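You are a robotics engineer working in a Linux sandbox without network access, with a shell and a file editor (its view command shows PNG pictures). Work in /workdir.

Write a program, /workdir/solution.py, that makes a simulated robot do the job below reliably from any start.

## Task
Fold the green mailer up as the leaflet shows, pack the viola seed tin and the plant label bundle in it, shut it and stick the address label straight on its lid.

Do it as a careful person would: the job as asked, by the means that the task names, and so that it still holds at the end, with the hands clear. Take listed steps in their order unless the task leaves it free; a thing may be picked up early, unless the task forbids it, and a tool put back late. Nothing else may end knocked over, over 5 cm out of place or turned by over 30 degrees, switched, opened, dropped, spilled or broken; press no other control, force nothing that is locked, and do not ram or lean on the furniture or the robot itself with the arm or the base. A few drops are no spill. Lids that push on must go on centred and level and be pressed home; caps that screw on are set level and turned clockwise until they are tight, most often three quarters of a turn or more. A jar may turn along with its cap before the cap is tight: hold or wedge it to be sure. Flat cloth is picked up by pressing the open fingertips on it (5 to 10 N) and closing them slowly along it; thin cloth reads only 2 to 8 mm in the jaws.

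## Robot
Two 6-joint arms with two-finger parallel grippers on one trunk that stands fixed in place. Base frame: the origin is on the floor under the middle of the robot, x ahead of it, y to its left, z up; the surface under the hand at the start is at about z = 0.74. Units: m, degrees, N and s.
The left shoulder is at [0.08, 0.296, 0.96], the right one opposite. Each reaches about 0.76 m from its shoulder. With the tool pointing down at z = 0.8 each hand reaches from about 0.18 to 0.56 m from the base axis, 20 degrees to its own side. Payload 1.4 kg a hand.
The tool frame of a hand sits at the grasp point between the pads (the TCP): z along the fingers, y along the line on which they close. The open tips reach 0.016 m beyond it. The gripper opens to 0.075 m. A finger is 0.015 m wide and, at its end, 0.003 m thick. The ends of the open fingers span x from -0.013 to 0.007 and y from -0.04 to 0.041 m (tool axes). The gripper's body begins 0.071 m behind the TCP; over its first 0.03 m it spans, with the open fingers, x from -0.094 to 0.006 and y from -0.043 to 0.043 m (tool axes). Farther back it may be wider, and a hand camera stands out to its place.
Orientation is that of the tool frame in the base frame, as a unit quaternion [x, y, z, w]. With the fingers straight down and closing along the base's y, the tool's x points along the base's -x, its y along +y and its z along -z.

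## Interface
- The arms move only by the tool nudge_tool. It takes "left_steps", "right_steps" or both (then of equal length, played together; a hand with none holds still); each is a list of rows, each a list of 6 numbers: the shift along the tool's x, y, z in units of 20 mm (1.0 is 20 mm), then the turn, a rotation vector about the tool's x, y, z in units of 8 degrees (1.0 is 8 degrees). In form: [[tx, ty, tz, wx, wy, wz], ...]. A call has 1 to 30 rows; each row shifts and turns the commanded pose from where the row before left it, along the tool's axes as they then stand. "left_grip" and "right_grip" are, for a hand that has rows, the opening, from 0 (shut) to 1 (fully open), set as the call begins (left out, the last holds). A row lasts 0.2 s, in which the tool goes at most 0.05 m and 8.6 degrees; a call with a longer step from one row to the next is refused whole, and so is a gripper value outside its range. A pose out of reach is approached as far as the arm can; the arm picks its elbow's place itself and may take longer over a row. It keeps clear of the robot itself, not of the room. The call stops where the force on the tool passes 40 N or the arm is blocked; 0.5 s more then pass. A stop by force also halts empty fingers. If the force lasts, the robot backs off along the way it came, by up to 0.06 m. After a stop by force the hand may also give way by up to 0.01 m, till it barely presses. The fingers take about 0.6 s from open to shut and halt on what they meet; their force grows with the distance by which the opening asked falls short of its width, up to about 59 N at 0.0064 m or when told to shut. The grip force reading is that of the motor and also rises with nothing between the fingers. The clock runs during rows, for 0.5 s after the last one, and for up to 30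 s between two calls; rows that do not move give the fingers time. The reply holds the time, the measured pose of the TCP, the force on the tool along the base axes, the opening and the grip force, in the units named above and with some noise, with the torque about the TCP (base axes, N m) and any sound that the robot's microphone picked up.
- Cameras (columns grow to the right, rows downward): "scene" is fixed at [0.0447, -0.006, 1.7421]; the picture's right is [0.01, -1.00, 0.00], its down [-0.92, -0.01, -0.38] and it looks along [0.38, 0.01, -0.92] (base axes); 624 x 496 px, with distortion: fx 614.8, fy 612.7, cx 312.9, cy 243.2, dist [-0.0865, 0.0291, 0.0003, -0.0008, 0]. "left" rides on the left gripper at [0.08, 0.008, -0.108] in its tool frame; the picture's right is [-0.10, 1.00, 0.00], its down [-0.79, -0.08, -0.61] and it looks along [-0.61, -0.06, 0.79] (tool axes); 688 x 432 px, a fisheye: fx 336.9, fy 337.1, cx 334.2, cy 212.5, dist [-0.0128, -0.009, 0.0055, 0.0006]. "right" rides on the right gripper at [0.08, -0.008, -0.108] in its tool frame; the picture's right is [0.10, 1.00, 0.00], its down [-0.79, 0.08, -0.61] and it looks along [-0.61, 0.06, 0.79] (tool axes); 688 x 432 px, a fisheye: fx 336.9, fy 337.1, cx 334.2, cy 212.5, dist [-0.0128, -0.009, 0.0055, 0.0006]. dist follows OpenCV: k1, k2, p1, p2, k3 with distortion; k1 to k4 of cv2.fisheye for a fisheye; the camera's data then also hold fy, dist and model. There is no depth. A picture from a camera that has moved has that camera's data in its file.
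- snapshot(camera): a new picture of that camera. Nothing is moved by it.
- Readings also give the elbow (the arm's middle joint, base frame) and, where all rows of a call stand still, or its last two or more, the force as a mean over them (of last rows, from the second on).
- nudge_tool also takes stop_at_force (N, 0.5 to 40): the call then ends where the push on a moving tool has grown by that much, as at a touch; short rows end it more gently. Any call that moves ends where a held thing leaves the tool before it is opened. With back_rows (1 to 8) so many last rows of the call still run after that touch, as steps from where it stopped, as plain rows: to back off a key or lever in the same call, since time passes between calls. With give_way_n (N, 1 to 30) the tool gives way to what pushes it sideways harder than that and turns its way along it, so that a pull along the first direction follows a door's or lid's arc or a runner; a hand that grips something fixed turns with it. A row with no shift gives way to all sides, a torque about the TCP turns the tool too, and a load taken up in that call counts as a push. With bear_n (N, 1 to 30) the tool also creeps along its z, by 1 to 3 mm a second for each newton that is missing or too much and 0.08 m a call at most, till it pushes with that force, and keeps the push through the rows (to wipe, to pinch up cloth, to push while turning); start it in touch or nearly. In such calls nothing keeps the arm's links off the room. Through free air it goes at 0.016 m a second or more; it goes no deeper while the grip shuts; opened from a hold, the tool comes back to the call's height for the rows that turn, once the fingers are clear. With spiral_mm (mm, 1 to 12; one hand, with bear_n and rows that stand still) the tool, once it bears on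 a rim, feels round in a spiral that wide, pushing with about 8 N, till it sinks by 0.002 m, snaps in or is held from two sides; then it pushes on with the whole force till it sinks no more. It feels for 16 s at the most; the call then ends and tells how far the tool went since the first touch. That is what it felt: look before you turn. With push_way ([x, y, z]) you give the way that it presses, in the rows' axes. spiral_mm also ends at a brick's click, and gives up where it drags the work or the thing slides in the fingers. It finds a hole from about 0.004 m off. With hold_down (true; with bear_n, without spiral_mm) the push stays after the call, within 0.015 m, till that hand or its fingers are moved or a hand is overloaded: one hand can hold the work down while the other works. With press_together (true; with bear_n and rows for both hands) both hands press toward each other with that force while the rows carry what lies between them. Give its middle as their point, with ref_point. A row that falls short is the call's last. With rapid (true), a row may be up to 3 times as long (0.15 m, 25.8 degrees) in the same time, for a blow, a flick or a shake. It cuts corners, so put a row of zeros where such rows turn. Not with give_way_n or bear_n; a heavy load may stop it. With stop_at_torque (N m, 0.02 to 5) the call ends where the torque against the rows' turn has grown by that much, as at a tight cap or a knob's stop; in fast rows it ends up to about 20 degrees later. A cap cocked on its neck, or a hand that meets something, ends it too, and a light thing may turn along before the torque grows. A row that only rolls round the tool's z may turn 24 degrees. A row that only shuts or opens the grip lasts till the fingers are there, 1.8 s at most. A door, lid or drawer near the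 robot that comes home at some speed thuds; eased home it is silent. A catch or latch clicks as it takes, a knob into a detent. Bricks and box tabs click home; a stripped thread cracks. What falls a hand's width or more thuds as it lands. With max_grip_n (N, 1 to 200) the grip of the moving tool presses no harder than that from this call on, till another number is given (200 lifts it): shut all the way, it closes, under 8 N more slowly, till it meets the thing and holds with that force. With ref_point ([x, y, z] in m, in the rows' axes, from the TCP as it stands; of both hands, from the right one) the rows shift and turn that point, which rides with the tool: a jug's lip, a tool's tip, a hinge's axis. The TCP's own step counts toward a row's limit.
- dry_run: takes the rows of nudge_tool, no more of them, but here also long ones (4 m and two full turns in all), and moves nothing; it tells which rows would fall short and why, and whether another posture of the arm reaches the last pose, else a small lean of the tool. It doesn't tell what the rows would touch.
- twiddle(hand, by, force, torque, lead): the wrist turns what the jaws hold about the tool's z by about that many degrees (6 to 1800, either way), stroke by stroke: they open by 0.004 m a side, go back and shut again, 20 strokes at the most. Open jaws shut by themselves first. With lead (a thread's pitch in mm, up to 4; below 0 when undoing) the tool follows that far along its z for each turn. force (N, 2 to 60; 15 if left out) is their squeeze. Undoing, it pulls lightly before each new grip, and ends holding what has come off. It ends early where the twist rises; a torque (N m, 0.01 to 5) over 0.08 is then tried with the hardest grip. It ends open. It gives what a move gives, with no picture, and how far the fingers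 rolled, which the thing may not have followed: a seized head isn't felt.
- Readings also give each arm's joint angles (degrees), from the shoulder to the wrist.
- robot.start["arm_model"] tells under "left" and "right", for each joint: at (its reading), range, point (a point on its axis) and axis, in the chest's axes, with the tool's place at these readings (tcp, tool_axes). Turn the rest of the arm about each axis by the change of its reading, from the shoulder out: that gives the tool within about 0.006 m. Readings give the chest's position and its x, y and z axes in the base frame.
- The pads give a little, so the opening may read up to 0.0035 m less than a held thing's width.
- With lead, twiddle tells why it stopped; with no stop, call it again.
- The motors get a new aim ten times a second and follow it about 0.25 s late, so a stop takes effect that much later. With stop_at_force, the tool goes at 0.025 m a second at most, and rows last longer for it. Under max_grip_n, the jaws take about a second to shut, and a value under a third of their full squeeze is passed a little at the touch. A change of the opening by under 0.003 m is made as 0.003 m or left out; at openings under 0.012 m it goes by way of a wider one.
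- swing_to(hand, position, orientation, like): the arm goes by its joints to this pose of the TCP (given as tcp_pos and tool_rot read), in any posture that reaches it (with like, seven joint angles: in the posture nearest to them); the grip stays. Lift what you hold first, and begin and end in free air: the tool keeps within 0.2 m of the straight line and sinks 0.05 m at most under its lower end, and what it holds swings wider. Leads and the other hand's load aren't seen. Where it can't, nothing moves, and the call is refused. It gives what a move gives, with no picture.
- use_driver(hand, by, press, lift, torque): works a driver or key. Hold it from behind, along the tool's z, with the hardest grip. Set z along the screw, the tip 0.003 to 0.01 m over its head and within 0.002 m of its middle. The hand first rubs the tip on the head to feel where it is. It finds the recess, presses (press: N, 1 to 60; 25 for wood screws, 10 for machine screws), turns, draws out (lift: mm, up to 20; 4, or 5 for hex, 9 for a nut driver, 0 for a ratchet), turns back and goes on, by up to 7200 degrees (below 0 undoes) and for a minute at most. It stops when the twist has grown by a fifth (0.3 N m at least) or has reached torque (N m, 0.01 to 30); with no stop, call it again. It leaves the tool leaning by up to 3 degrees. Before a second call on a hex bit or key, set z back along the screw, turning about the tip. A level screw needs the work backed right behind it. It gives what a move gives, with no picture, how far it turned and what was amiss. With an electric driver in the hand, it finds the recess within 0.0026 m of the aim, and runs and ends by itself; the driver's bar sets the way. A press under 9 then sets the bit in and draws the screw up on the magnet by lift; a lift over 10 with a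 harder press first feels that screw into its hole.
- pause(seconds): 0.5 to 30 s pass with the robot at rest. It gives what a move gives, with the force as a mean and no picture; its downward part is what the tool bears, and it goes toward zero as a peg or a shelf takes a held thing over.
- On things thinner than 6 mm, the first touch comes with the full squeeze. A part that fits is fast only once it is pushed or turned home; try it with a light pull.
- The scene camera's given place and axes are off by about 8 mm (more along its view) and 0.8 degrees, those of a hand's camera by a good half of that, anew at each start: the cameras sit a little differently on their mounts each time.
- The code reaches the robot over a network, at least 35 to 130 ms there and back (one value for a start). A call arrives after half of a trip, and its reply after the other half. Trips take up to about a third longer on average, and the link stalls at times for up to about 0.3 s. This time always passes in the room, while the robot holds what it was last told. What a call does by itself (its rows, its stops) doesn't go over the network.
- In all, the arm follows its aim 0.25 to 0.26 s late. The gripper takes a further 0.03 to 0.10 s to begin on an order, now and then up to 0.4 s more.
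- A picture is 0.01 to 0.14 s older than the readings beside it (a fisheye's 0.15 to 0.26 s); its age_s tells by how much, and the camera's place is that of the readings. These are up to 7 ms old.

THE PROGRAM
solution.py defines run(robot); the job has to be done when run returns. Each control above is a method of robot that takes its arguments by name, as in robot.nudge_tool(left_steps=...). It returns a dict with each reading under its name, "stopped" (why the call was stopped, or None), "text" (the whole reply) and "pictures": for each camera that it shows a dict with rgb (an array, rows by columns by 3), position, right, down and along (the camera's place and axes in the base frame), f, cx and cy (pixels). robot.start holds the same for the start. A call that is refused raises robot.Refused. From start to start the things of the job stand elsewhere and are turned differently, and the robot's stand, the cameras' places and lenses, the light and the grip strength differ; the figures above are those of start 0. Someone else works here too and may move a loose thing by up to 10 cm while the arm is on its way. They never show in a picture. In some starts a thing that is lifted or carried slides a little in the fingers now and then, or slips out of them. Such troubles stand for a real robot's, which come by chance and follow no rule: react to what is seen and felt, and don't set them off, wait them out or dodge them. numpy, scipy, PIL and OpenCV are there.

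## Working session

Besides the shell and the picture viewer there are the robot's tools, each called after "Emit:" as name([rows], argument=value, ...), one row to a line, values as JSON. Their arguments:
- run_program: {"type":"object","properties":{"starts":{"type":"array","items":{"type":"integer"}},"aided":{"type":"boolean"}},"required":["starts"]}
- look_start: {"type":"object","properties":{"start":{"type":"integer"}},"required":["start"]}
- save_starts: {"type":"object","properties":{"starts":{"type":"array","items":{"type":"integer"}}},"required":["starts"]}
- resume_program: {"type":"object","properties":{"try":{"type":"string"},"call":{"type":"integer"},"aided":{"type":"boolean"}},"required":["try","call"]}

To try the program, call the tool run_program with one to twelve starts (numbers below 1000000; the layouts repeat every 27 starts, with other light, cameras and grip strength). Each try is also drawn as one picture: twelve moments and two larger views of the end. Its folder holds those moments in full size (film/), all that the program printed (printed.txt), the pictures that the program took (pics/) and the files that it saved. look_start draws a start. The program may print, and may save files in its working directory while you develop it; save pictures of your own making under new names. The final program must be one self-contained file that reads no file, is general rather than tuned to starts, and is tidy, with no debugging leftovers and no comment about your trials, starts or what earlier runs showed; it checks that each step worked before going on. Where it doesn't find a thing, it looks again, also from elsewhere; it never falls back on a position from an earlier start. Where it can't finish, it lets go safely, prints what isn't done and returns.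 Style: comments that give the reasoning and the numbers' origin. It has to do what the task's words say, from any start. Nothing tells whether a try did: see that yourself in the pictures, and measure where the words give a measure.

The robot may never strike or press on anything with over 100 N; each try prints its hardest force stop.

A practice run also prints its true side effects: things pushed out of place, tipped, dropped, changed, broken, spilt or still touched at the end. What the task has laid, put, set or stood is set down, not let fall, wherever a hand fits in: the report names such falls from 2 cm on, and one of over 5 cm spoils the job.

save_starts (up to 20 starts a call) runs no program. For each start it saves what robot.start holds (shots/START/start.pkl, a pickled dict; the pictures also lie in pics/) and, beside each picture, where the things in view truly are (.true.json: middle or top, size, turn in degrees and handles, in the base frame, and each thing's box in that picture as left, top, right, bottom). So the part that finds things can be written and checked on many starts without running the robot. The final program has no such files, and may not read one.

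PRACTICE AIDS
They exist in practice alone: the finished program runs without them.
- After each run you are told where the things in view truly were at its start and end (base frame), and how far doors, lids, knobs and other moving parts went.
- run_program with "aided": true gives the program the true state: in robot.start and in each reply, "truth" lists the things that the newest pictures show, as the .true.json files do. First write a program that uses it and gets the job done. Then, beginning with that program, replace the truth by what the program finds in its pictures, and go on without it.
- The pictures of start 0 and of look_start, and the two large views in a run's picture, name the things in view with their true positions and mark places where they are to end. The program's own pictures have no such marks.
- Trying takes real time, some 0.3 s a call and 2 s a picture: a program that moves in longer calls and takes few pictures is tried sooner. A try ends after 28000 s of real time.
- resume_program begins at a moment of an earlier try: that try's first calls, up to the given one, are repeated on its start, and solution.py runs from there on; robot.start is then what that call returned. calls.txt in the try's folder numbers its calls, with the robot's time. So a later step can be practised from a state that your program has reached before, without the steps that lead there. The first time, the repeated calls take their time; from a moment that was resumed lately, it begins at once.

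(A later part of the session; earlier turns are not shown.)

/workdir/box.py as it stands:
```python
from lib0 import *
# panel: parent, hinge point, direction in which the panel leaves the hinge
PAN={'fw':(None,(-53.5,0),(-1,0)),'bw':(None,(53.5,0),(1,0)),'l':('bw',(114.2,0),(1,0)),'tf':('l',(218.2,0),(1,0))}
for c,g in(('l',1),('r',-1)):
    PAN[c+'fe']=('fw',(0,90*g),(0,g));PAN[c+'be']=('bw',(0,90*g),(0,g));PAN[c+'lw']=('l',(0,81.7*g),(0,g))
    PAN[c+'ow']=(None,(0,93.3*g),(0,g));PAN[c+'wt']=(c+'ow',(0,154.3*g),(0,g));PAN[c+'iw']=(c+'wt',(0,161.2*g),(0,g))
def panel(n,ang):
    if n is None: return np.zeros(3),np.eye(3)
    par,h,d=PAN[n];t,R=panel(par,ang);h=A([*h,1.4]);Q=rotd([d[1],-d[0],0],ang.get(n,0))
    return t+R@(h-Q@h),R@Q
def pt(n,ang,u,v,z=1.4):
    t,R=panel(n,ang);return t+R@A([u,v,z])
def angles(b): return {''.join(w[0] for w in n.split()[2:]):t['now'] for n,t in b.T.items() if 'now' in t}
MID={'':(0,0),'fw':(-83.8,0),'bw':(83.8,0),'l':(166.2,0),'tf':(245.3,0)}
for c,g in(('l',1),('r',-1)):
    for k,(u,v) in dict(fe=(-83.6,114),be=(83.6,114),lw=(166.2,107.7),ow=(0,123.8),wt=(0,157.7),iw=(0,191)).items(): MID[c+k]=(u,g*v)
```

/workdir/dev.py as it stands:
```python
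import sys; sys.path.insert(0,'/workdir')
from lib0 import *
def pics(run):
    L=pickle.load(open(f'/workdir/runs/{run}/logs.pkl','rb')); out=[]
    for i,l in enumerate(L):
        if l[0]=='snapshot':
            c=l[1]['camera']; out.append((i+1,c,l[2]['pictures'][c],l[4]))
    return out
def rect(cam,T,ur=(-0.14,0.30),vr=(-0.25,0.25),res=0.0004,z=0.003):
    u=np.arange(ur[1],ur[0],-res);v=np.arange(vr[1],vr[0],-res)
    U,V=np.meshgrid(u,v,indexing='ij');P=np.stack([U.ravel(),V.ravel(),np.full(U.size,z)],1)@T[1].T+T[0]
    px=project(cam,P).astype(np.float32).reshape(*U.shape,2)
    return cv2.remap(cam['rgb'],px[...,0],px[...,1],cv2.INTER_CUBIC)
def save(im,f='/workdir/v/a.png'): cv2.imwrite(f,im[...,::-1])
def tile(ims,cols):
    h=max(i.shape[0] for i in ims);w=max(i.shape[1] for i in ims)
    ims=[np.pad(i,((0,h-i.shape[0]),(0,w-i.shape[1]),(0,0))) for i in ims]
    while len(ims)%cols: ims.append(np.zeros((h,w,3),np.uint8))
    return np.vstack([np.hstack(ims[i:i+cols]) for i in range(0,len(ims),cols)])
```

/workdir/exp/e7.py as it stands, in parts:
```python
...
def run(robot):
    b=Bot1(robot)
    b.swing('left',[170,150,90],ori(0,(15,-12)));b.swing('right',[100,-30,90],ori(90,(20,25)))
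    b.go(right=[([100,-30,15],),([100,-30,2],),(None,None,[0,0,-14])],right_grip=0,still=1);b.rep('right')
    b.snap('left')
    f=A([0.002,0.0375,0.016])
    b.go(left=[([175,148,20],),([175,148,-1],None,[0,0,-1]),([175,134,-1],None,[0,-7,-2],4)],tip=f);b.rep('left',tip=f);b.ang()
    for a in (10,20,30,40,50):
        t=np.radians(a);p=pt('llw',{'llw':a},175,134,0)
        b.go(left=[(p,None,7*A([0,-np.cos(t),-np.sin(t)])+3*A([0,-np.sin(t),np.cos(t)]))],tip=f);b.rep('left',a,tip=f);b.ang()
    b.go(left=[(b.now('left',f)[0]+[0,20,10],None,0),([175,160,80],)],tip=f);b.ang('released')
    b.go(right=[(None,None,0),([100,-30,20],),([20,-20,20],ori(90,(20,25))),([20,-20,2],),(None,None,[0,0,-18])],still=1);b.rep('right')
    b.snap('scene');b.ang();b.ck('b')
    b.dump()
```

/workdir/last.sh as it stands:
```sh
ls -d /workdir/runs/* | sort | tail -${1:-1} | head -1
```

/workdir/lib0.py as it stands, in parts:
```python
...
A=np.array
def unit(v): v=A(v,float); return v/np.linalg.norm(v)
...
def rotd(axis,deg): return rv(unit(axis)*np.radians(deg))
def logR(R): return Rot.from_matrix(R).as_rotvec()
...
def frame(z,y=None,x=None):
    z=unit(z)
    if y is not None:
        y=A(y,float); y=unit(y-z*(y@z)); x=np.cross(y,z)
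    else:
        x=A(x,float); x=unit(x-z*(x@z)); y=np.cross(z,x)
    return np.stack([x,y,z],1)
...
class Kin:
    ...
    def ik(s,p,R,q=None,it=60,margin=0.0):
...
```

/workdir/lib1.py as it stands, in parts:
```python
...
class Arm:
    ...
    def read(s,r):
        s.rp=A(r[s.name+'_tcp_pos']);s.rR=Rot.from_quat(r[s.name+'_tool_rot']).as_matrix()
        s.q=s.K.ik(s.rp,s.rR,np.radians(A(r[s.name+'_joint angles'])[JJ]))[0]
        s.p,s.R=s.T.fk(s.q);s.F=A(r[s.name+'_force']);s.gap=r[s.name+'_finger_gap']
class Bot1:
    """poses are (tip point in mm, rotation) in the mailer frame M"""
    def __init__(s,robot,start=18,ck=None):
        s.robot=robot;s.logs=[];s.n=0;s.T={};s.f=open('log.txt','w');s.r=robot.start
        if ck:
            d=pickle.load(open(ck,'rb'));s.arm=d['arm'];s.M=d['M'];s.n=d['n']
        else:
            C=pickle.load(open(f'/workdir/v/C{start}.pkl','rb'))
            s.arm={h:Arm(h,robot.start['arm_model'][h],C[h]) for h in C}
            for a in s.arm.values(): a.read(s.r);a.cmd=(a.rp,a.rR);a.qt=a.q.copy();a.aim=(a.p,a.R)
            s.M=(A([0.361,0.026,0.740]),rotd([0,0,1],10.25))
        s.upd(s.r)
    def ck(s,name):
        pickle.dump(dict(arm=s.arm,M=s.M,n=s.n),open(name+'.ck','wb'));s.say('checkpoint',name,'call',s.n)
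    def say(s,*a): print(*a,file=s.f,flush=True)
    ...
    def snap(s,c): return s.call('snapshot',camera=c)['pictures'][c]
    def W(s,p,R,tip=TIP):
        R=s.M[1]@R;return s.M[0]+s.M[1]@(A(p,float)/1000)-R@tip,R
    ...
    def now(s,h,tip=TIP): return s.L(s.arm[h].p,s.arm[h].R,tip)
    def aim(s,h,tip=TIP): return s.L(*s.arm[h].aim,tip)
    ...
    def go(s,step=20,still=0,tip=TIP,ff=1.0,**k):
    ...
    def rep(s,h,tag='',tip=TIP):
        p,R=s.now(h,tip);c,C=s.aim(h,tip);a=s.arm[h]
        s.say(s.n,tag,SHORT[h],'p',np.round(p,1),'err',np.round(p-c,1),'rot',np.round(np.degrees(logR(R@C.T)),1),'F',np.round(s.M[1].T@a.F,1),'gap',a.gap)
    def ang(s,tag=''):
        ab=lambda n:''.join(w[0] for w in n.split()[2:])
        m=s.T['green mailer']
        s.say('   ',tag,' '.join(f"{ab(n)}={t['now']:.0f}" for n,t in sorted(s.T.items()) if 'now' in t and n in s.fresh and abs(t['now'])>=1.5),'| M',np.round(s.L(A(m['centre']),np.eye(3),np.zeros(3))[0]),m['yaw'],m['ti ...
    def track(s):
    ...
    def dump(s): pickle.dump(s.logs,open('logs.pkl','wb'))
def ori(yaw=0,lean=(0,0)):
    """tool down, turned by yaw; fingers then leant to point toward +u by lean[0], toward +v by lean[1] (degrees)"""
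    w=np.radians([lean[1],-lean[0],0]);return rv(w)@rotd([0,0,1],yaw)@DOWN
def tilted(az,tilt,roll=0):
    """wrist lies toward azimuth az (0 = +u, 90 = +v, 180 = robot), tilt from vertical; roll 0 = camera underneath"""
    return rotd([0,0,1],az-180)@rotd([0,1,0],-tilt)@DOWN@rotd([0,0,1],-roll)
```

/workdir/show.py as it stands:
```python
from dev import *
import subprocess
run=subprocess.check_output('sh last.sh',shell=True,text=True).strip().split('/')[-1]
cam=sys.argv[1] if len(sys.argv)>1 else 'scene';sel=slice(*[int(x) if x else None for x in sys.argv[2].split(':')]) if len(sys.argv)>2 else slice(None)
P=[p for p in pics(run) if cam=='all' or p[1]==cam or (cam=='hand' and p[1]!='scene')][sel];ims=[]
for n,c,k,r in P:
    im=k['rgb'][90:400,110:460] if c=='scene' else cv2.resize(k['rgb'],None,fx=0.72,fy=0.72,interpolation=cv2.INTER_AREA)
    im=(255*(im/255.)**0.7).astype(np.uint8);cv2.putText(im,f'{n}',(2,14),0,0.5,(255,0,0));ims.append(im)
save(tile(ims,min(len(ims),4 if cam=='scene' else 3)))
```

```bash
cd /workdir; cp runs/021_start18/f.ck v/f18.ck; cat > exp/e18.py <<'EOF'
import sys; sys.path.insert(0,'/workdir')
from lib1 import *
from box import *
def run(robot):
    b=Bot1(robot,ck='/workdir/v/f18.ck')
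    b.go(left=[([-20,130,30],ori(-20,(20,0))),([-20,130,3],),(None,None,[0,0,-5])],right=[([-20,-130,30],ori(20,(20,0))),([-20,-130,3],),(None,None,[0,0,-5])],still=1);b.rep('left');b.rep('right');b.snap('scene');b.ang();b.track()
    M0=b.M;yaw=np.degrees(logR(M0[1])[2]);Z=rotd([0,0,1],-yaw);d=M0[1].T@(A([0.395,0,0.74])-M0[0])*1000
    b.go(**{h:[(Z@b.aim(h)[0]+d,Z@b.aim(h)[1],2.5*unit(Z@b.aim(h)[0]+d-b.aim(h)[0])+[0,0,-5],6)] for h in('left','right')},still=1);b.rep('left');b.rep('right');b.snap('scene');b.ang();b.track()
    b.go(**{h:[(None,None,0),(b.aim(h)[0]+[0,0,30],)] for h in('left','right')});b.snap('scene');b.ang();b.track()
    b.go(right=[([15,-50,25],tilted(215,30))],right_grip=0.7,left=[([-60,130,60],)],left_grip=0.4)
    b.go(right=[([15,-50,4],),(None,None,[0,0,-17])]);b.rep('right');b.snap('scene');b.track()
    f=A([0.002,0.015,0.016])
    b.go(left=[([-128,45,50],ori(-90,(16,-12)))],tip=f);b.snap('scene')
    b.ck('g')
    b.go(left=[([-128,45,10],),([-128,45,-1],None,[0,0,-1]),([-113.5,45,-1],None,[12,0,-2],4)],tip=f);b.rep('left',tip=f);b.ang()
    for a in (10,20,30,40,50,60):
        t=np.radians(a);p=pt('fw',{'fw':a},-113.5,45,0)
        b.go(left=[(p,None,12*A([np.cos(t),0,-np.sin(t)])+7.5*A([np.sin(t),0,np.cos(t)]))],tip=f);b.rep('left',a,tip=f);b.ang()
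    b.snap('scene')
    b.go(left=[(b.now('left',f)[0]+[-25,0,0],None,0)],tip=f);b.snap('scene');b.ang('released');b.track();b.ck('h')
    b.dump()
EOF
cp exp/e18.py solution.py
```

```text
(no output)
```

Emit:
resume_program(try="021_start18", call=63, aided=true)

```text
start 18: the program ran to its end; ended at 147 s after 21 calls; force stops 0; side effects: sp box is still touched; picture: runs/022_start18/film.png
truly, at the start (base frame, m): green mailer middle [0.361, 0.026, 0.741], turned -80.0 degrees; viola seed tin middle [0.336, 0.333, 0.748], turned -84.0 degrees; green mailer inside top [0.365, 0.027, 0.743], turned -80.0 degrees; plant label bundle middle [0.573, 0.271, 0.748], turned 88.0 degrees; address label middle [0.583, -0.3, 0.815], turned -84.0 degrees; green mailer left inner wall middle [0.327, 0.214, 0.741], turned to 0.0 degrees (shut 90.0, open 0.0); green mailer left wall top middle [0.333, 0.182, 0.741], turned to 0.0 degrees (shut 90.0, open 0.0); green mailer left outer wall middle [0.339, 0.148, 0.741], turned to -0.0 degrees (shut 90.0, open 0.0); green mailer left front ear middle [0.259, 0.123, 0.741], turned to -0.0 degrees (shut 90.0, open 0.0); green mailer left back ear middle [0.422, 0.152, 0.741], turned to 0.0 degrees (shut 90.0, open 0.0); green mailer right front ear middle [0.3, -0.1, 0.741], turned to -0.0 degrees (shut 90.0, open 0.0); green mailer front wall middle [0.278, 0.011, 0.741], turned to 0.0 degrees (shut 90.0, open 0.0); green mailer right outer wall middle [0.383, -0.096, 0.741], turned to -0.0 degrees (shut 90.0, open 0.0); green mailer right wall top middle [0.389, -0.129, 0.741], turned to 0.0 degrees (shut 90.0, open 0.0); green mailer right inner wall middle [0.395, -0.162, 0.741], turned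 to 0.0 degrees (shut 90.0, open 0.0); green mailer left lid wing middle [0.506, 0.158, 0.741], turned to 0.0 degrees (shut 90.0, open 0.0)
truly, at the end (base frame, m): green mailer middle [0.391, 0.004, 0.741], turned -87.0 degrees; viola seed tin middle [0.336, 0.333, 0.748], turned -84.0 degrees; green mailer inside top [0.395, 0.004, 0.743], turned -87.0 degrees; plant label bundle middle [0.573, 0.271, 0.748], turned 88.0 degrees; address label middle [0.583, -0.3, 0.815], turned -84.0 degrees; green mailer right outer wall middle [0.397, -0.12, 0.742], turned to 0.3 degrees (shut 90.0, open 0.0); green mailer right back ear middle [0.464, -0.106, 0.767], turned to 0.1 degrees (shut 90.0, open 0.0); green mailer back wall middle [0.459, 0.007, 0.769], turned to 62.1 degrees (shut 90.0, open 0.0); green mailer right wall top middle [0.399, -0.154, 0.742], turned to 0.6 degrees (shut 90.0, open 0.0); green mailer front wall middle [0.307, 0.0, 0.742], turned to 0.2 degrees (shut 90.0, open 0.0); green mailer left front ear middle [0.303, 0.113, 0.742], turned to 0.2 degrees (shut 90.0, open 0.0); green mailer right front ear middle [0.314, -0.114, 0.742], turned to 1.3 degrees (shut 90.0, open 0.0); green mailer right inner wall middle [0.4, -0.187, 0.742], turned to -0.0 degrees (shut 90.0, open 0.0); green mailer left outer wall middle [0.385, 0.128, 0.742], turned to 0.1 degrees (shut 90.0, open 0.0); green mailer right lid wing middle [0.502, -0.095, 0.842], turned to 0.1 degrees (shut 90.0, open 0.0); green mailer lid middle [0.497, 0.009, 0.841], turned to -0.1 degrees (shut 90.0, open 0.0)
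truly, parts that move: green mailer left inner wall turns from 90 (shut) to 0 (open) degrees: 0 at the start, 0 to 0 on the way, -0 at the end; green mailer left wall top turns from 90 (shut) to 0 (open) degrees: 0 at the start, 0 to 0.5 on the way, 0.5 at the end; green mailer left outer wall turns from 90 (shut) to 0 (open) degrees: -0 at the start, -0 to 0.1 on the way, 0.1 at the end; green mailer left front ear turns from 90 (shut) to 0 (open) degrees: -0 at the start, -0 to 0.2 on the way, 0.2 at the end; green mailer left back ear turns from 90 (shut) to 0 (open) degrees: 0 at the start, 0 to 0.1 on the way, 0.1 at the end; green mailer right front ear turns from 90 (shut) to 0 (open) degrees: -0 at the start, -0 to 1.4 on the way, 1.3 at the end; green mailer front wall turns from 90 (shut) to 0 (open) degrees: 0 at the start, 0 to 0.2 on the way, 0.2 at the end; green mailer right outer wall turns from 90 (shut) to 0 (open) degrees: -0 at the start, -0 to 0.7 on the way, 0.3 at the end
```

```bash
cd /workdir; cat $(sh last.sh)/log.txt; python show.py scene -4:
```

```text
64  L p [-24.2 132.8  -0.6] err [-4.2  2.8 -3.6] rot [ 0.6  0.6 -0.1] F [0.1 1.  8.2] gap 0.0
64  R p [ -22.4 -131.3    1.7] err [-2.4 -1.3 -1.3] rot [-0.3  0.4  0.4] F [ 0.6 -1.   9.2] gap 0.0
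      | M [-0.  0.  2.] -83.0 0 
   track [374.3  17.8] 7.2 res 1.2 12
66  L p [  0.2 120.6  -0.6] err [-14.8   9.6  -3.6] rot [ 2.   3.5 -0.2] F [-3.2  1.3  7.3] gap 0.0
66  R p [ -17.5 -146.9    2.4] err [ 0.5  0.  -0.6] rot [ 0.1 -0.2 -0.3] F [0.3 2.9 4.9] gap 0.0
     llw=2 | M [ 12. -13.   2.] -87.0 0 
   track [388.6   5.9] 3.4 res 2.5 13
     llw=2 | M [ 2. -2.  2.] -87.0 0 
   track [391.    3.3] 2.6 res 2.7 12
71  R p [  8.8 -53.7  -1.3] err [-6.2 -3.7 -5.3] rot [-0.6  0.7  0.4] F [-2.7 -3.7 26.2] gap 0.052
   track [391.    3.6] 2.7 res 1.1 12
checkpoint g call 74
75  L p [-107.2   44.9    1. ] err [ 6.3 -0.1  2. ] rot [ 0.5 -1.1 -0.2] F [-12.5   0.2   4.3] gap 0.0309
     bw=62 | M [-0.  0.  1.] -87.0 0 
76 10 L p [-42.3  25.6  65.7] err [ 70.6 -19.4  55.2] rot [ -4.2 -14.9   3.1] F [ 1.3 -0.6 -0.8] gap 0.0299
     bw=62 | M [-0.  0.  1.] -87.0 0 
77 20 L p [-40.7  33.3  66.9] err [ 69.6 -11.7  46.3] rot [ -2.3 -15.1   3.1] F [-0.2 -0.9 -1.2] gap 0.0299
     bw=62 | M [-0.  0.  1.] -87.0 0 
78 30 L p [-38.1  39.1  72.5] err [68.  -5.9 42.3] rot [ -1.7 -15.    3.2] F [ 0.5 -1.6 -1. ] gap 0.0299
     bw=62 | M [-0.  0.  1.] -87.0 0 
79 40 L p [-37.1  45.4  72.6] err [63.3  0.4 33.7] rot [ -0.6 -13.7   3.2] F [-0.6  0.3 -0.8] gap 0.0299
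     bw=62 | M [-0.  0.  1.] -87.0 0 
80 50 L p [-37.1  49.2  72. ] err [56.1  4.2 25.6] rot [  0.3 -11.8   3. ] F [-1.  -0.8 -0.6] gap 0.0299
     bw=62 | M [-0.  0.  1.] -87.0 0 
81 60 L p [-37.5  51.9  71.2] err [47.2  6.9 18.5] rot [ 0.6 -9.4  2.8] F [-1.4  0.6  0. ] gap 0.0299
     bw=62 | M [-0.  0.  1.] -87.0 0 
    released bw=62 | M [-0.  0.  1.] -87.0 0 
   track [391.    4.1] 2.9 res 3.1 12
checkpoint h call 84
```

View /workdir/v/a.png

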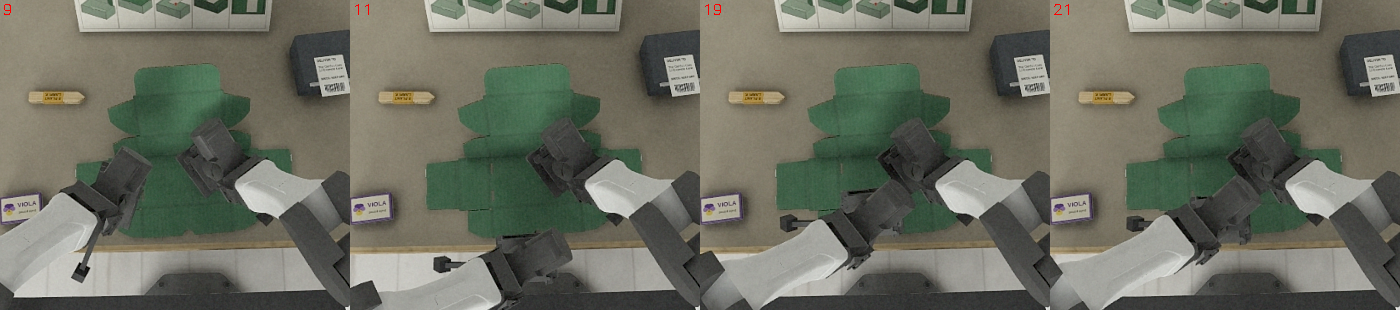

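```bash
cd /workdir; cp runs/022_start18/g.ck v/g18.ck; cat > exp/e19.py <<'EOF'
import sys; sys.path.insert(0,'/workdir')
from lib1 import *
from box import *
def run(robot):
    b=Bot1(robot,ck='/workdir/v/g18.ck')
    f=A([0.002,0.015,0.016]);v=55
    b.go(left=[([-125,v,10],ori(-90,(20,-8))),([-125,v,-2],None,[0,0,-4])],tip=f,still=1);b.rep('left',tip=f)
    b.go(left=[([-113.5,v,-2],None,[11,0,-4],4)],tip=f,still=1);b.rep('left',tip=f);b.snap('scene');b.ang()
    for a,k in ((0,0.0),(2,0.5),(5,0.8),(10,1),(20,1),(30,1),(40,1),(50,1),(60,1)):
        t=np.radians(a);p=pt('fw',{'fw':a},-113.5,v,-2)
        b.go(left=[(p,None,9*A([np.cos(t),0,-np.sin(t)])+k*7.5*A([np.sin(t),0,np.cos(t)]),2)],tip=f);b.rep('left',a,tip=f);b.ang()
        if a>=10 and angles(b)['fw']<2: break
    b.snap('scene')
    b.go(left=[(b.now('left',f)[0]+[-25,0,0],None,0)],tip=f);b.snap('scene');b.ang('released');b.track();b.ck('h')
    b.dump()
EOF
cp exp/e19.py solution.py
```

```text
(no output)
```

Emit:
resume_program(try="022_start18", call=74, aided=true)

```text
start 18: the program ran to its end; ended at 147 s after 10 calls; force stops 1, the hardest at 40 N; side effects: none; picture: runs/023_start18/film.png
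truly, at the start (base frame, m): green mailer middle [0.361, 0.026, 0.741], turned -80.0 degrees; viola seed tin middle [0.336, 0.333, 0.748], turned -84.0 degrees; green mailer inside top [0.365, 0.027, 0.743], turned -80.0 degrees; plant label bundle middle [0.573, 0.271, 0.748], turned 88.0 degrees; address label middle [0.583, -0.3, 0.815], turned -84.0 degrees; green mailer left inner wall middle [0.327, 0.214, 0.741], turned to 0.0 degrees (shut 90.0, open 0.0); green mailer left wall top middle [0.333, 0.182, 0.741], turned to 0.0 degrees (shut 90.0, open 0.0); green mailer left outer wall middle [0.339, 0.148, 0.741], turned to -0.0 degrees (shut 90.0, open 0.0); green mailer left front ear middle [0.259, 0.123, 0.741], turned to -0.0 degrees (shut 90.0, open 0.0); green mailer left back ear middle [0.422, 0.152, 0.741], turned to 0.0 degrees (shut 90.0, open 0.0); green mailer right front ear middle [0.3, -0.1, 0.741], turned to -0.0 degrees (shut 90.0, open 0.0); green mailer front wall middle [0.278, 0.011, 0.741], turned to 0.0 degrees (shut 90.0, open 0.0); green mailer right outer wall middle [0.383, -0.096, 0.741], turned to -0.0 degrees (shut 90.0, open 0.0); green mailer right wall top middle [0.389, -0.129, 0.741], turned to 0.0 degrees (shut 90.0, open 0.0); green mailer right inner wall middle [0.395, -0.162, 0.741], turned to 0.0 degrees (shut 90.0, open 0.0); green mailer left lid wing middle [0.506, 0.158, 0.741], turned to 0.0 degrees (shut 90.0, open 0.0)
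truly, at the end (base frame, m): green mailer middle [0.392, 0.004, 0.741], turned -87.0 degrees; viola seed tin middle [0.336, 0.333, 0.748], turned -84.0 degrees; green mailer inside top [0.396, 0.004, 0.743], turned -87.0 degrees; plant label bundle middle [0.573, 0.271, 0.748], turned 88.0 degrees; address label middle [0.583, -0.3, 0.815], turned -84.0 degrees; green mailer right outer wall middle [0.398, -0.12, 0.742], turned to 0.3 degrees (shut 90.0, open 0.0); green mailer front wall middle [0.308, 0.0, 0.742], turned to 0.2 degrees (shut 90.0, open 0.0); green mailer right back ear middle [0.465, -0.106, 0.767], turned to 0.1 degrees (shut 90.0, open 0.0); green mailer back wall middle [0.46, 0.008, 0.769], turned to 62.1 degrees (shut 90.0, open 0.0); green mailer left front ear middle [0.304, 0.114, 0.742], turned to 0.2 degrees (shut 90.0, open 0.0); green mailer right wall top middle [0.4, -0.153, 0.742], turned to 0.6 degrees (shut 90.0, open 0.0); green mailer right front ear middle [0.315, -0.113, 0.742], turned to 1.3 degrees (shut 90.0, open 0.0); green mailer right inner wall middle [0.402, -0.187, 0.742], turned to -0.0 degrees (shut 90.0, open 0.0); green mailer right lid wing middle [0.504, -0.095, 0.842], turned to 0.1 degrees (shut 90.0, open 0.0); green mailer lid middle [0.498, 0.01, 0.841], turned to -0.1 degrees (shut 90.0, open 0.0); green mailer left outer wall middle [0.386, 0.128, 0.742], turned to 0.1 degrees (shut 90.0, open 0.0)
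truly, parts that move: green mailer left inner wall turns from 90 (shut) to 0 (open) degrees: 0 at the start, 0 to 0 on the way, -0 at the end; green mailer left wall top turns from 90 (shut) to 0 (open) degrees: 0 at the start, 0 to 0.5 on the way, 0.5 at the end; green mailer left outer wall turns from 90 (shut) to 0 (open) degrees: -0 at the start, -0 to 0.1 on the way, 0.1 at the end; green mailer left front ear turns from 90 (shut) to 0 (open) degrees: -0 at the start, -0 to 0.2 on the way, 0.2 at the end; green mailer left back ear turns from 90 (shut) to 0 (open) degrees: 0 at the start, 0 to 0.1 on the way, 0.1 at the end; green mailer right front ear turns from 90 (shut) to 0 (open) degrees: -0 at the start, -0 to 1.3 on the way, 1.3 at the end; green mailer front wall turns from 90 (shut) to 0 (open) degrees: 0 at the start, 0 to 0.2 on the way, 0.2 at the end; green mailer right outer wall turns from 90 (shut) to 0 (open) degrees: -0 at the start, -0 to 0.4 on the way, 0.3 at the end
```

```bash
cd /workdir; cat $(sh last.sh)/log.txt
```

```text
75  L p [-131.5   62.9   -6.6] err [-6.5  7.9 -4.6] rot [1.4 1.  0.1] F [-1.6  1.6  8.1] gap 0.0299
  ! 76 stopped in row 3 (left hand): the force on the tool passed its limit at 40 N (the readings are from after the stop); the commanded pose is now the measured one
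76  L p [-126.5   62.5   -5.8] err [0. 0. 0.] rot [0. 0. 0.] F [-0.4  0.   0. ] gap 0.0299
     bw=62 | M [1. 0. 1.] -87.0 0 
78 0 L p [-108.4   57.5    1. ] err [5.1 2.5 3. ] rot [ 1.4 -1.  -0.3] F [-10.2   2.    3. ] gap 0.0306
     bw=62 | M [1. 0. 1.] -87.0 0 
79 2 L p [-107.8   57.     2.7] err [5.8 2.  2.6] rot [ 1.3 -0.5 -0.5] F [-6.8 -2.3 -9. ] gap 0.0309
     bw=62 | M [1. 0. 1.] -87.0 0 
80 5 L p [-107.4   57.5    4.6] err [6.2 2.5 1.4] rot [ 1.3 -0.4 -0.5] F [-8.7 -0.3 -9.4] gap 0.0309
     bw=62 | M [1. 0. 1.] -87.0 0 
81 10 L p [-58.2  40.7  53.5] err [ 55.  -14.3  45. ] rot [ -2.1 -12.3   2. ] F [ 0.1 -1.5 -0.1] gap 0.0299
     bw=62 | M [1. 0. 1.] -87.0 0 
    released bw=62 | M [1. 0. 1.] -87.0 0 
   track [392.2   4.6] 2.9 res 2.5 12
checkpoint h call 84
```

```bash
cd /workdir
cat > exp/e20.py <<'EOF'
import sys; sys.path.insert(0,'/workdir')
from lib1 import *
from box import *
def run(robot):
    b=Bot1(robot,ck='/workdir/v/g18.ck')
    f=A([0.002,0.0375,0.016]);u=-80
    b.go(left=[([u,150,50],ori(0,(8,-14)))],tip=f,left_grip=1,right=[(None,None,0),([15,-50,25],),([10,-20,25],tilted(255,28))])
    b.go(right=[([10,-20,4],),(None,None,[0,0,-16])]);b.rep('right')
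    b.go(left=[([u,146,15],),([u,146,-1],None,[0,0,-2])],tip=f,still=1);b.rep('left',tip=f)
    b.go(left=[([u,138,-1],None,[0,-7,-2],4)],tip=f,still=1);b.rep('left',tip=f);b.snap('scene');b.ang()
    for a in (10,20,30,40,50,60):
        t=np.radians(a);p=pt('lfe',{'lfe':a},u,138,0)
        b.go(left=[(p,None,6*A([0,-np.cos(t),-np.sin(t)])+2.5*A([0,-np.sin(t),np.cos(t)]))],tip=f);b.rep('left',a,tip=f);b.ang()
    b.go(left=[(b.now('left',f)[0]+[0,20,10],None,0),([u,165,70],)],tip=f);b.snap('scene');b.ang('released');b.track();b.ck('h')
    def grasp(al,back=0,f=0):
        an={'fw':al};t,R=panel('fw',an);d=unit([-0.05,0.8,0.6]);a=np.radians(al)
        an['lfe']=np.degrees(np.arctan2(d@R[:,2],d[1]));t,R=panel('lfe',an)
        return pt('lfe',an,-86,108)+back*d,frame(-d,y=R[:,2]),f*3*A([np.sin(a),0,np.cos(a)])
    for sg in (1,-1):
        for al in (0,90,165):
            p,R,_=grasp(al);R=R@rotd([0,0,1],90-90*sg);q,e=b.arm['left'].T.ik(*b.W(p,R),b.arm['left'].q);b.say(sg,al,np.degrees(q),e,R[:,0])
    b.dump()
EOF
cp exp/e20.py solution.py
```

```text
(no output)
```

Emit:
resume_program(try="022_start18", call=74, aided=true)

```text
start 18: the program ran to its end; ended at 154 s after 13 calls; force stops 0; side effects: sp box is still touched; picture: runs/024_start18/film.png
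truly, at the start (base frame, m): green mailer middle [0.361, 0.026, 0.741], turned -80.0 degrees; viola seed tin middle [0.336, 0.333, 0.748], turned -84.0 degrees; green mailer inside top [0.365, 0.027, 0.743], turned -80.0 degrees; plant label bundle middle [0.573, 0.271, 0.748], turned 88.0 degrees; address label middle [0.583, -0.3, 0.815], turned -84.0 degrees; green mailer left inner wall middle [0.327, 0.214, 0.741], turned to 0.0 degrees (shut 90.0, open 0.0); green mailer left wall top middle [0.333, 0.182, 0.741], turned to 0.0 degrees (shut 90.0, open 0.0); green mailer left outer wall middle [0.339, 0.148, 0.741], turned to -0.0 degrees (shut 90.0, open 0.0); green mailer left front ear middle [0.259, 0.123, 0.741], turned to -0.0 degrees (shut 90.0, open 0.0); green mailer left back ear middle [0.422, 0.152, 0.741], turned to 0.0 degrees (shut 90.0, open 0.0); green mailer right front ear middle [0.3, -0.1, 0.741], turned to -0.0 degrees (shut 90.0, open 0.0); green mailer front wall middle [0.278, 0.011, 0.741], turned to 0.0 degrees (shut 90.0, open 0.0); green mailer right outer wall middle [0.383, -0.096, 0.741], turned to -0.0 degrees (shut 90.0, open 0.0); green mailer right wall top middle [0.389, -0.129, 0.741], turned to 0.0 degrees (shut 90.0, open 0.0); green mailer right inner wall middle [0.395, -0.162, 0.741], turned to 0.0 degrees (shut 90.0, open 0.0); green mailer left lid wing middle [0.506, 0.158, 0.741], turned to 0.0 degrees (shut 90.0, open 0.0)
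truly, at the end (base frame, m): green mailer middle [0.397, 0.011, 0.741], turned -84.0 degrees; green mailer inside top [0.401, 0.012, 0.743], turned -84.0 degrees; plant label bundle middle [0.573, 0.271, 0.748], turned 88.0 degrees; address label middle [0.583, -0.3, 0.815], turned -84.0 degrees; green mailer back wall middle [0.466, 0.019, 0.768], turned to 59.8 degrees (shut 90.0, open 0.0); green mailer right outer wall middle [0.411, -0.112, 0.742], turned to 0.4 degrees (shut 90.0, open 0.0); green mailer front wall middle [0.314, 0.002, 0.742], turned to 0.2 degrees (shut 90.0, open 0.0); green mailer right back ear middle [0.478, -0.094, 0.767], turned to 0.1 degrees (shut 90.0, open 0.0); green mailer left front ear middle [0.302, 0.115, 0.742], turned to 0.3 degrees (shut 90.0, open 0.0); green mailer right front ear middle [0.328, -0.111, 0.742], turned to 1.2 degrees (shut 90.0, open 0.0); green mailer right wall top middle [0.415, -0.146, 0.742], turned to 0.6 degrees (shut 90.0, open 0.0); green mailer left outer wall middle [0.383, 0.134, 0.742], turned to 0.1 degrees (shut 90.0, open 0.0); green mailer left wall top middle [0.379, 0.168, 0.742], turned to 0.5 degrees (shut 90.0, open 0.0); green mailer left inner wall middle [0.376, 0.201, 0.742], turned to -0.0 degrees (shut 90.0, open 0.0); green mailer lid middle [0.507, 0.023, 0.839], turned to 0.2 degrees (shut 90.0, open 0.0); green mailer right lid wing middle [0.518, -0.08, 0.839], turned to 0.1 degrees (shut 90.0, open 0.0)
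truly, parts that move: green mailer left inner wall turns from 90 (shut) to 0 (open) degrees: 0 at the start, 0 to 0 on the way, -0 at the end; green mailer left wall top turns from 90 (shut) to 0 (open) degrees: 0 at the start, 0 to 0.5 on the way, 0.5 at the end; green mailer left outer wall turns from 90 (shut) to 0 (open) degrees: -0 at the start, -0 to 0.1 on the way, 0.1 at the end; green mailer left front ear turns from 90 (shut) to 0 (open) degrees: -0 at the start, -0 to 0.8 on the way, 0.3 at the end; green mailer left back ear turns from 90 (shut) to 0 (open) degrees: 0 at the start, 0 to 0 on the way, 0 at the end; green mailer right front ear turns from 90 (shut) to 0 (open) degrees: -0 at the start, -0 to 1.3 on the way, 1.2 at the end; green mailer front wall turns from 90 (shut) to 0 (open) degrees: 0 at the start, 0 to 0.2 on the way, 0.2 at the end; green mailer right outer wall turns from 90 (shut) to 0 (open) degrees: -0 at the start, -0 to 0.4 on the way, 0.4 at the end
```

```bash
cd /workdir; cat $(sh last.sh)/log.txt
```

```text
76  R p [ 11.8 -24.9   0.7] err [ 1.8 -4.9 -3.3] rot [-0.6 -0.7 -1.1] F [ 2.6 -0.7 20.1] gap 0.052
77  L p [-86.7 149.4  -4.8] err [-6.7  3.4 -3.8] rot [ 0.7  1.1 -0. ] F [-1.1  1.1  5.2] gap 0.0751
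78  L p [-86.2 135.1  -3.8] err [-6.2 -2.9 -2.8] rot [-0.5  1.5  0.4] F [-0.7  6.9  0.1] gap 0.0751
     bw=60 | M [6. 7. 1.] -84.0 0 
80 10 L p [-78.3 112.2  19.6] err [  1.7 -25.3  11.3] rot [-4.6 -0.5 -0.7] F [-0.8  1.3 -0.5] gap 0.0751
     bw=60 | M [6. 7. 1.] -84.0 0 
81 20 L p [-70.7 102.6  27.9] err [  9.3 -33.   11.4] rot [-6.2 -1.6 -0.6] F [-0.6  0.6 -1.2] gap 0.0751
     bw=60 | M [6. 7. 1.] -84.0 0 
82 30 L p [-72.6  99.   33. ] err [  7.4 -33.3   8.9] rot [-6.3 -1.3 -0.7] F [-0.2  0.1 -1. ] gap 0.0751
     bw=60 | M [6. 7. 1.] -84.0 0 
83 40 L p [-76.3  97.2  37.9] err [  3.7 -30.5   6.8] rot [-6.  -0.6 -0.9] F [ 0.2 -0.4 -1.6] gap 0.0751
     bw=60 | M [6. 7. 1.] -84.0 0 
84 50 L p [-79.8  93.2  41.9] err [  0.2 -28.7   4.6] rot [-5.6  0.1 -0.8] F [-0.9  0.8 -0.1] gap 0.0751
     bw=60 | M [6. 7. 1.] -84.0 0 
85 60 L p [-81.5  91.   44.7] err [ -1.5 -24.2   2.4] rot [-4.8  0.2 -1.1] F [-0.5 -0.1 -0.9] gap 0.0751
     bw=60 | M [6. 7. 1.] -84.0 0 
    released bw=60 | M [6. 7. 1.] -84.0 0 
   track [397.4  11.2] 6.5 res 0.9 12
checkpoint h call 87
1 0 [  18.61   33.46  165.05  -49.76   46.32 -118.  ] 0.07250378948817825 [1.   0.04 0.03]
1 90 [ 15.37  19.84 146.43 -14.58  44.71 -50.21] 6.999684775706415e-08 [-0.04  0.6  -0.8 ]
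1 165 [  8.16  36.32 129.47  -6.65  41.7   15.71] 1.0057206254373243e-06 [-0.98  0.09 -0.2 ]
-1 0 [ 10.25  34.09 144.92 -22.15  42.48  30.72] 8.24217771111855e-06 [-1.   -0.04 -0.03]
-1 90 [  5.06  36.17 146.98 -20.43  40.68 115.25] 8.313825224071958e-08 [ 0.04 -0.6   0.8 ]
-1 165 [  7.55  40.62 152.46 -33.24  41.46 118.  ] 0.2744589313774762 [ 0.98 -0.09  0.2 ]
```

```bash
cd /workdir; cp runs/024_start18/h.ck v/h18.ck; cat > exp/e21.py <<'EOF'
import sys; sys.path.insert(0,'/workdir')
from lib1 import *
from box import *
def run(robot):
    b=Bot1(robot,ck='/workdir/v/h18.ck')
    f=A([0.005,0.0375,0.016]);u=-82
    R=ori(15,(10,-14))
    b.go(left=[([u,150,30],R)],tip=f)
    b.go(left=[([u,146,10],),([u,146,-1],None,[0,0,-2])],tip=f,still=1);b.rep('left',tip=f)
    b.go(left=[([u,138,-1],None,[0,-7,-2],4)],tip=f,still=1);b.rep('left',tip=f);b.snap('left');b.ang()
    for a in (1,3,6,10,20,30,40):
        t=np.radians(a);p=pt('lfe',{'lfe':a},u,138,0);k=min(1,a/6)
        b.go(left=[(p,None,7*A([0,-np.cos(t),-np.sin(t)])+k*2.5*A([0,-np.sin(t),np.cos(t)]),2)],tip=f);b.rep('left',a,tip=f);b.ang()
        if a>=10 and angles(b)['lfe']<2: break
    else:
        b.snap('left')
        for F in (5,4,3,2,1):
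            b.go(left=[(p,None,F*A([0,-np.cos(t),-np.sin(t)])+2.5*A([0,-np.sin(t),np.cos(t)]),2)],tip=f,still=3);b.rep('left',F,tip=f);b.ang()
    b.go(left=[(b.now('left',f)[0]+[0,20,10],None,0),([u,165,70],)],tip=f);b.snap('scene');b.ang('released');b.track();b.ck('i')
    b.dump()
EOF
cp exp/e21.py solution.py
```

```text
(no output)
```

Emit:
resume_program(try="024_start18", call=87, aided=true)

```text
start 18: the program ran to its end; ended at 164 s after 10 calls; force stops 0; side effects: sp box is still touched; picture: runs/025_start18/film.png
truly, at the start (base frame, m): green mailer middle [0.361, 0.026, 0.741], turned -80.0 degrees; viola seed tin middle [0.336, 0.333, 0.748], turned -84.0 degrees; green mailer inside top [0.365, 0.027, 0.743], turned -80.0 degrees; plant label bundle middle [0.573, 0.271, 0.748], turned 88.0 degrees; address label middle [0.583, -0.3, 0.815], turned -84.0 degrees; green mailer left inner wall middle [0.327, 0.214, 0.741], turned to 0.0 degrees (shut 90.0, open 0.0); green mailer left wall top middle [0.333, 0.182, 0.741], turned to 0.0 degrees (shut 90.0, open 0.0); green mailer left outer wall middle [0.339, 0.148, 0.741], turned to -0.0 degrees (shut 90.0, open 0.0); green mailer left front ear middle [0.259, 0.123, 0.741], turned to -0.0 degrees (shut 90.0, open 0.0); green mailer left back ear middle [0.422, 0.152, 0.741], turned to 0.0 degrees (shut 90.0, open 0.0); green mailer right front ear middle [0.3, -0.1, 0.741], turned to -0.0 degrees (shut 90.0, open 0.0); green mailer front wall middle [0.278, 0.011, 0.741], turned to 0.0 degrees (shut 90.0, open 0.0); green mailer right outer wall middle [0.383, -0.096, 0.741], turned to -0.0 degrees (shut 90.0, open 0.0); green mailer right wall top middle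 [0.389, -0.129, 0.741], turned to 0.0 degrees (shut 90.0, open 0.0); green mailer right inner wall middle [0.395, -0.162, 0.741], turned to 0.0 degrees (shut 90.0, open 0.0); green mailer left lid wing middle [0.506, 0.158, 0.741], turned to 0.0 degrees (shut 90.0, open 0.0)
truly, at the end (base frame, m): green mailer middle [0.397, 0.011, 0.741], turned -84.0 degrees; viola seed tin middle [0.336, 0.333, 0.748], turned -84.0 degrees; green mailer inside top [0.401, 0.012, 0.743], turned -84.0 degrees; plant label bundle middle [0.573, 0.271, 0.748], turned 88.0 degrees; address label middle [0.583, -0.3, 0.815], turned -84.0 degrees; green mailer back wall middle [0.466, 0.019, 0.768], turned to 59.8 degrees (shut 90.0, open 0.0); green mailer right outer wall middle [0.411, -0.112, 0.742], turned to 0.4 degrees (shut 90.0, open 0.0); green mailer front wall middle [0.314, 0.002, 0.742], turned to 0.1 degrees (shut 90.0, open 0.0); green mailer right back ear middle [0.477, -0.094, 0.767], turned to 0.1 degrees (shut 90.0, open 0.0); green mailer left front ear middle [0.302, 0.115, 0.742], turned to -0.0 degrees (shut 90.0, open 0.0); green mailer right front ear middle [0.328, -0.111, 0.742], turned to 1.2 degrees (shut 90.0, open 0.0); green mailer right wall top middle [0.415, -0.146, 0.742], turned to 0.6 degrees (shut 90.0, open 0.0); green mailer left outer wall middle [0.383, 0.134, 0.742], turned to 0.1 degrees (shut 90.0, open 0.0); green mailer left wall top middle [0.379, 0.168, 0.742], turned to 0.5 degrees (shut 90.0, open 0.0); green mailer left inner wall middle [0.376, 0.201, 0.742], turned to -0.0 degrees (shut 90.0, open 0.0); green mailer lid middle [0.507, 0.023, 0.839], turned to 0.2 degrees (shut 90.0, open 0.0)
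truly, parts that move: green mailer left inner wall turns from 90 (shut) to 0 (open) degrees: 0 at the start, 0 to 0 on the way, -0 at the end; green mailer left wall top turns from 90 (shut) to 0 (open) degrees: 0 at the start, 0 to 0.5 on the way, 0.5 at the end; green mailer left outer wall turns from 90 (shut) to 0 (open) degrees: -0 at the start, -0 to 0.1 on the way, 0.1 at the end; green mailer left front ear turns from 90 (shut) to 0 (open) degrees: -0 at the start, -0 to 0.8 on the way, -0 at the end; green mailer left back ear turns from 90 (shut) to 0 (open) degrees: 0 at the start, 0 to 0.1 on the way, 0.1 at the end; green mailer right front ear turns from 90 (shut) to 0 (open) degrees: -0 at the start, -0 to 1.3 on the way, 1.2 at the end; green mailer front wall turns from 90 (shut) to 0 (open) degrees: 0 at the start, 0 to 0.2 on the way, 0.1 at the end; green mailer right outer wall turns from 90 (shut) to 0 (open) degrees: -0 at the start, -0 to 0.4 on the way, 0.4 at the end
```

```bash
cd /workdir; cat $(sh last.sh)/log.txt
```

```text
89  L p [-86.7 150.6  -5.1] err [-4.7  4.6 -4.1] rot [ 0.7  0.8 -0.1] F [-0.6  1.7  8. ] gap 0.0751
90  L p [-77.6 106.3   7. ] err [  4.4 -31.7   8. ] rot [-6.  -0.2 -0.3] F [-0.6  0.8  0.5] gap 0.0751
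     bw=60 | M [-0. -0.  1.] -84.0 0 
92 1 L p [-72.6 101.1  15.4] err [  9.4 -36.9  14.6] rot [-7.4 -1.2 -0.5] F [ 2.2 -0.8 -1.7] gap 0.0751
     bw=60 | M [-0. -0.  1.] -84.0 0 
93 3 L p [-71.1  99.   18. ] err [ 10.9 -39.   15.5] rot [-7.6 -1.5 -0.4] F [0.2 0.1 0. ] gap 0.0751
     bw=60 | M [-0. -0.  1.] -84.0 0 
94 6 L p [-69.4  96.3  23.5] err [ 12.6 -41.6  18.4] rot [-8.3 -1.6 -0.6] F [-1.  -0.3 -0.7] gap 0.0751
     bw=60 | M [-0. -0.  1.] -84.0 0 
95 10 L p [-70.1  96.4  26. ] err [ 11.9 -41.1  17.6] rot [-8.3 -1.6 -0.6] F [ 0.3 -0.2 -0.8] gap 0.0751
     bw=60 | M [-0. -0.  1.] -84.0 0 
    released bw=60 | M [-0. -0.  1.] -84.0 0 
   track [397.3  11.2] 6.4 res 1.2 12
checkpoint i call 97
```

```bash
cd /workdir; python - <<'EOF'
s=open('exp/e21.py').read()
s=s.replace("""([u,146,-1],None,[0,0,-2])],tip=f,still=1);b.rep('left',tip=f)""","""([u,146,-3],None,[0,0,-3])],tip=f,still=1);b.rep('left',tip=f)
    b.go(left=[([u,124,-3],None,[0,0,-3],4)],tip=f,still=1);b.rep('left',tip=f)""").replace("[u,138,-1],None,[0,-7,-2]","[u,138,-3],None,[0,-7,-3]").replace("u,138,0)","u,138,-3)")
open('exp/e21.py','w').write(s)
EOF
cp exp/e21.py solution.py
```

```text
(no output)
```

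Emit:
resume_program(try="024_start18", call=87, aided=true)

```text
start 18: the program ran to its end; ended at 177 s after 20 calls; force stops 0; side effects: sp box is still touched; picture: runs/026_start18/film.png
truly, at the start (base frame, m): green mailer middle [0.361, 0.026, 0.741], turned -80.0 degrees; viola seed tin middle [0.336, 0.333, 0.748], turned -84.0 degrees; green mailer inside top [0.365, 0.027, 0.743], turned -80.0 degrees; plant label bundle middle [0.573, 0.271, 0.748], turned 88.0 degrees; address label middle [0.583, -0.3, 0.815], turned -84.0 degrees; green mailer left inner wall middle [0.327, 0.214, 0.741], turned to 0.0 degrees (shut 90.0, open 0.0); green mailer left wall top middle [0.333, 0.182, 0.741], turned to 0.0 degrees (shut 90.0, open 0.0); green mailer left outer wall middle [0.339, 0.148, 0.741], turned to -0.0 degrees (shut 90.0, open 0.0); green mailer left front ear middle [0.259, 0.123, 0.741], turned to -0.0 degrees (shut 90.0, open 0.0); green mailer left back ear middle [0.422, 0.152, 0.741], turned to 0.0 degrees (shut 90.0, open 0.0); green mailer right front ear middle [0.3, -0.1, 0.741], turned to -0.0 degrees (shut 90.0, open 0.0); green mailer front wall middle [0.278, 0.011, 0.741], turned to 0.0 degrees (shut 90.0, open 0.0); green mailer right outer wall middle [0.383, -0.096, 0.741], turned to -0.0 degrees (shut 90.0, open 0.0); green mailer right wall top middle [0.389, -0.129, 0.741], turned to 0.0 degrees (shut 90.0, open 0.0); green mailer right inner wall middle [0.395, -0.162, 0.741], turned to 0.0 degrees (shut 90.0, open 0.0); green mailer left lid wing middle [0.506, 0.158, 0.741], turned to 0.0 degrees (shut 90.0, open 0.0)
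truly, at the end (base frame, m): green mailer middle [0.397, 0.011, 0.741], turned -83.0 degrees; viola seed tin middle [0.336, 0.333, 0.748], turned -84.0 degrees; green mailer inside top [0.401, 0.011, 0.743], turned -83.0 degrees; plant label bundle middle [0.573, 0.271, 0.748], turned 88.0 degrees; address label middle [0.583, -0.3, 0.815], turned -84.0 degrees; green mailer back wall middle [0.466, 0.019, 0.768], turned to 59.8 degrees (shut 90.0, open 0.0); green mailer right outer wall middle [0.411, -0.112, 0.742], turned to 0.4 degrees (shut 90.0, open 0.0); green mailer front wall middle [0.314, 0.001, 0.741], turned to 0.0 degrees (shut 90.0, open 0.0); green mailer left front ear middle [0.302, 0.114, 0.745], turned to 8.0 degrees (shut 90.0, open 0.0); green mailer right back ear middle [0.478, -0.094, 0.767], turned to 0.1 degrees (shut 90.0, open 0.0); green mailer right front ear middle [0.328, -0.111, 0.742], turned to 1.2 degrees (shut 90.0, open 0.0); green mailer right wall top middle [0.415, -0.146, 0.742], turned to 0.6 degrees (shut 90.0, open 0.0); green mailer left outer wall middle [0.383, 0.134, 0.742], turned to 0.0 degrees (shut 90.0, open 0.0); green mailer left wall top middle [0.379, 0.168, 0.742], turned to 0.5 degrees (shut 90.0, open 0.0); green mailer left inner wall middle [0.375, 0.201, 0.742], turned to -0.0 degrees (shut 90.0, open 0.0); green mailer lid middle [0.507, 0.023, 0.839], turned to 0.2 degrees (shut 90.0, open 0.0)
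truly, parts that move: green mailer left inner wall turns from 90 (shut) to 0 (open) degrees: 0 at the start, 0 to 0 on the way, -0 at the end; green mailer left wall top turns from 90 (shut) to 0 (open) degrees: 0 at the start, 0 to 0.5 on the way, 0.5 at the end; green mailer left outer wall turns from 90 (shut) to 0 (open) degrees: -0 at the start, -0 to 0.1 on the way, 0 at the end; green mailer left front ear turns from 90 (shut) to 0 (open) degrees: -0 at the start, -0 to 28.3 on the way, 8 at the end; green mailer left back ear turns from 90 (shut) to 0 (open) degrees: 0 at the start, 0 to 0.1 on the way, 0.1 at the end; green mailer right front ear turns from 90 (shut) to 0 (open) degrees: -0 at the start, -0 to 1.2 on the way, 1.2 at the end; green mailer front wall turns from 90 (shut) to 0 (open) degrees: 0 at the start, 0 to 0.2 on the way, 0 at the end; green mailer right outer wall turns from 90 (shut) to 0 (open) degrees: -0 at the start, -0 to 0.4 on the way, 0.4 at the end
```

```bash
cd /workdir; cat $(sh last.sh)/log.txt; python show.py hand
```

```text
89  L p [-87.  151.4  -5.3] err [-5.   5.4 -2.3] rot [ 1.   0.9 -0.3] F [-1.   1.6 11.6] gap 0.0748
90  L p [-87.5 149.6  -5.3] err [-5.5 25.6 -2.3] rot [5.8 1.1 0.1] F [-0.5  6.2  9.1] gap 0.0751
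91  L p [-85.1 134.   -3.6] err [-3.1 -4.  -0.6] rot [-0.7  1.1 -0.2] F [ 2.1  3.5 -0.8] gap 0.0751
     bw=60 | M [-0. -0.  1.] -84.0 0 
93 1 L p [-84.9 133.5   0.7] err [-2.9 -4.5  2.9] rot [-0.8  0.8 -0.2] F [ 0.1  5.2 -1.2] gap 0.0751
     bw=60 lfe=5 | M [-0. -0.  1.] -84.0 0 
94 3 L p [-85.  133.3   2.4] err [-3.  -4.9  2.9] rot [-1.1  1.  -0. ] F [-0.3  4.9 -1.1] gap 0.0751
     bw=60 lfe=7 | M [-0. -0.  1.] -84.0 0 
95 6 L p [-85.  132.5   7.1] err [-3.  -5.7  5. ] rot [-1.2  1.1 -0.1] F [-0.7  5.6 -0.3] gap 0.0751
     bw=60 lfe=12 | M [-0. -0.  1.] -84.0 0 
96 10 L p [-85.  131.6  10.2] err [-3.  -6.4  4.8] rot [-1.3  1.5 -0.1] F [ 0.4  6.  -0.1] gap 0.0751
     bw=60 lfe=16 | M [-0. -0.  1.] -83.0 0 
97 20 L p [-85.2 127.6  20. ] err [-3.2 -9.   6.3] rot [-1.5  1.3 -0.1] F [-1.   5.7  0.4] gap 0.0751
     bw=60 lfe=28 | M [-0. -0.  1.] -83.0 0 
98 30 L p [-78.6 102.1  33.1] err [  3.4 -31.6  11.5] rot [-5.8 -0.1 -0.5] F [ 0.4  1.  -1.3] gap 0.0751
     bw=60 lfe=8 | M [-0. -0.  1.] -83.0 0 
99 40 L p [-79.5  97.1  37.2] err [  2.5 -32.5   8.3] rot [-6.4 -0.1 -0.7] F [0.1 0.1 0. ] gap 0.0751
     bw=60 lfe=8 | M [-0. -0.  1.] -83.0 0 
101 5 L p [-78.8  98.8  38.9] err [  3.2 -30.8  10. ] rot [-6.1 -0.2 -0.3] F [ 0.1 -1.3 -0.9] gap 0.0751
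     bw=60 lfe=8 | M [-0. -0.  1.] -83.0 0 
102 4 L p [-77.8 101.1  38.3] err [  4.2 -28.5   9.4] rot [-5.4 -0.4 -0.2] F [ 0.6 -0.7 -1.2] gap 0.0751
     bw=60 lfe=8 | M [-0. -0.  1.] -83.0 0 
103 3 L p [-76.7 103.8  38.5] err [  5.3 -25.8   9.6] rot [-4.7 -0.8  0. ] F [ 0.3 -1.  -0.7] gap 0.0751
     bw=60 lfe=8 | M [-0. -0.  1.] -83.0 0 
104 2 L p [-76.6 106.4  38.2] err [  5.4 -23.2   9.3] rot [-4.3 -0.7  0.2] F [ 0.7 -0.3 -0.3] gap 0.0751
     bw=60 lfe=8 | M [-0. -0.  1.] -83.0 0 
105 1 L p [-77.4 109.5  37.9] err [  4.6 -20.1   9. ] rot [-3.5 -0.5  0.2] F [ 0.1 -0.3 -1.3] gap 0.0751
     bw=60 lfe=8 | M [-0. -0.  1.] -83.0 0 
    released bw=60 lfe=8 | M [-0. -0.  1.] -83.0 0 
   track [397.3  11. ] 6.6 res 0.8 12
checkpoint i call 107
```

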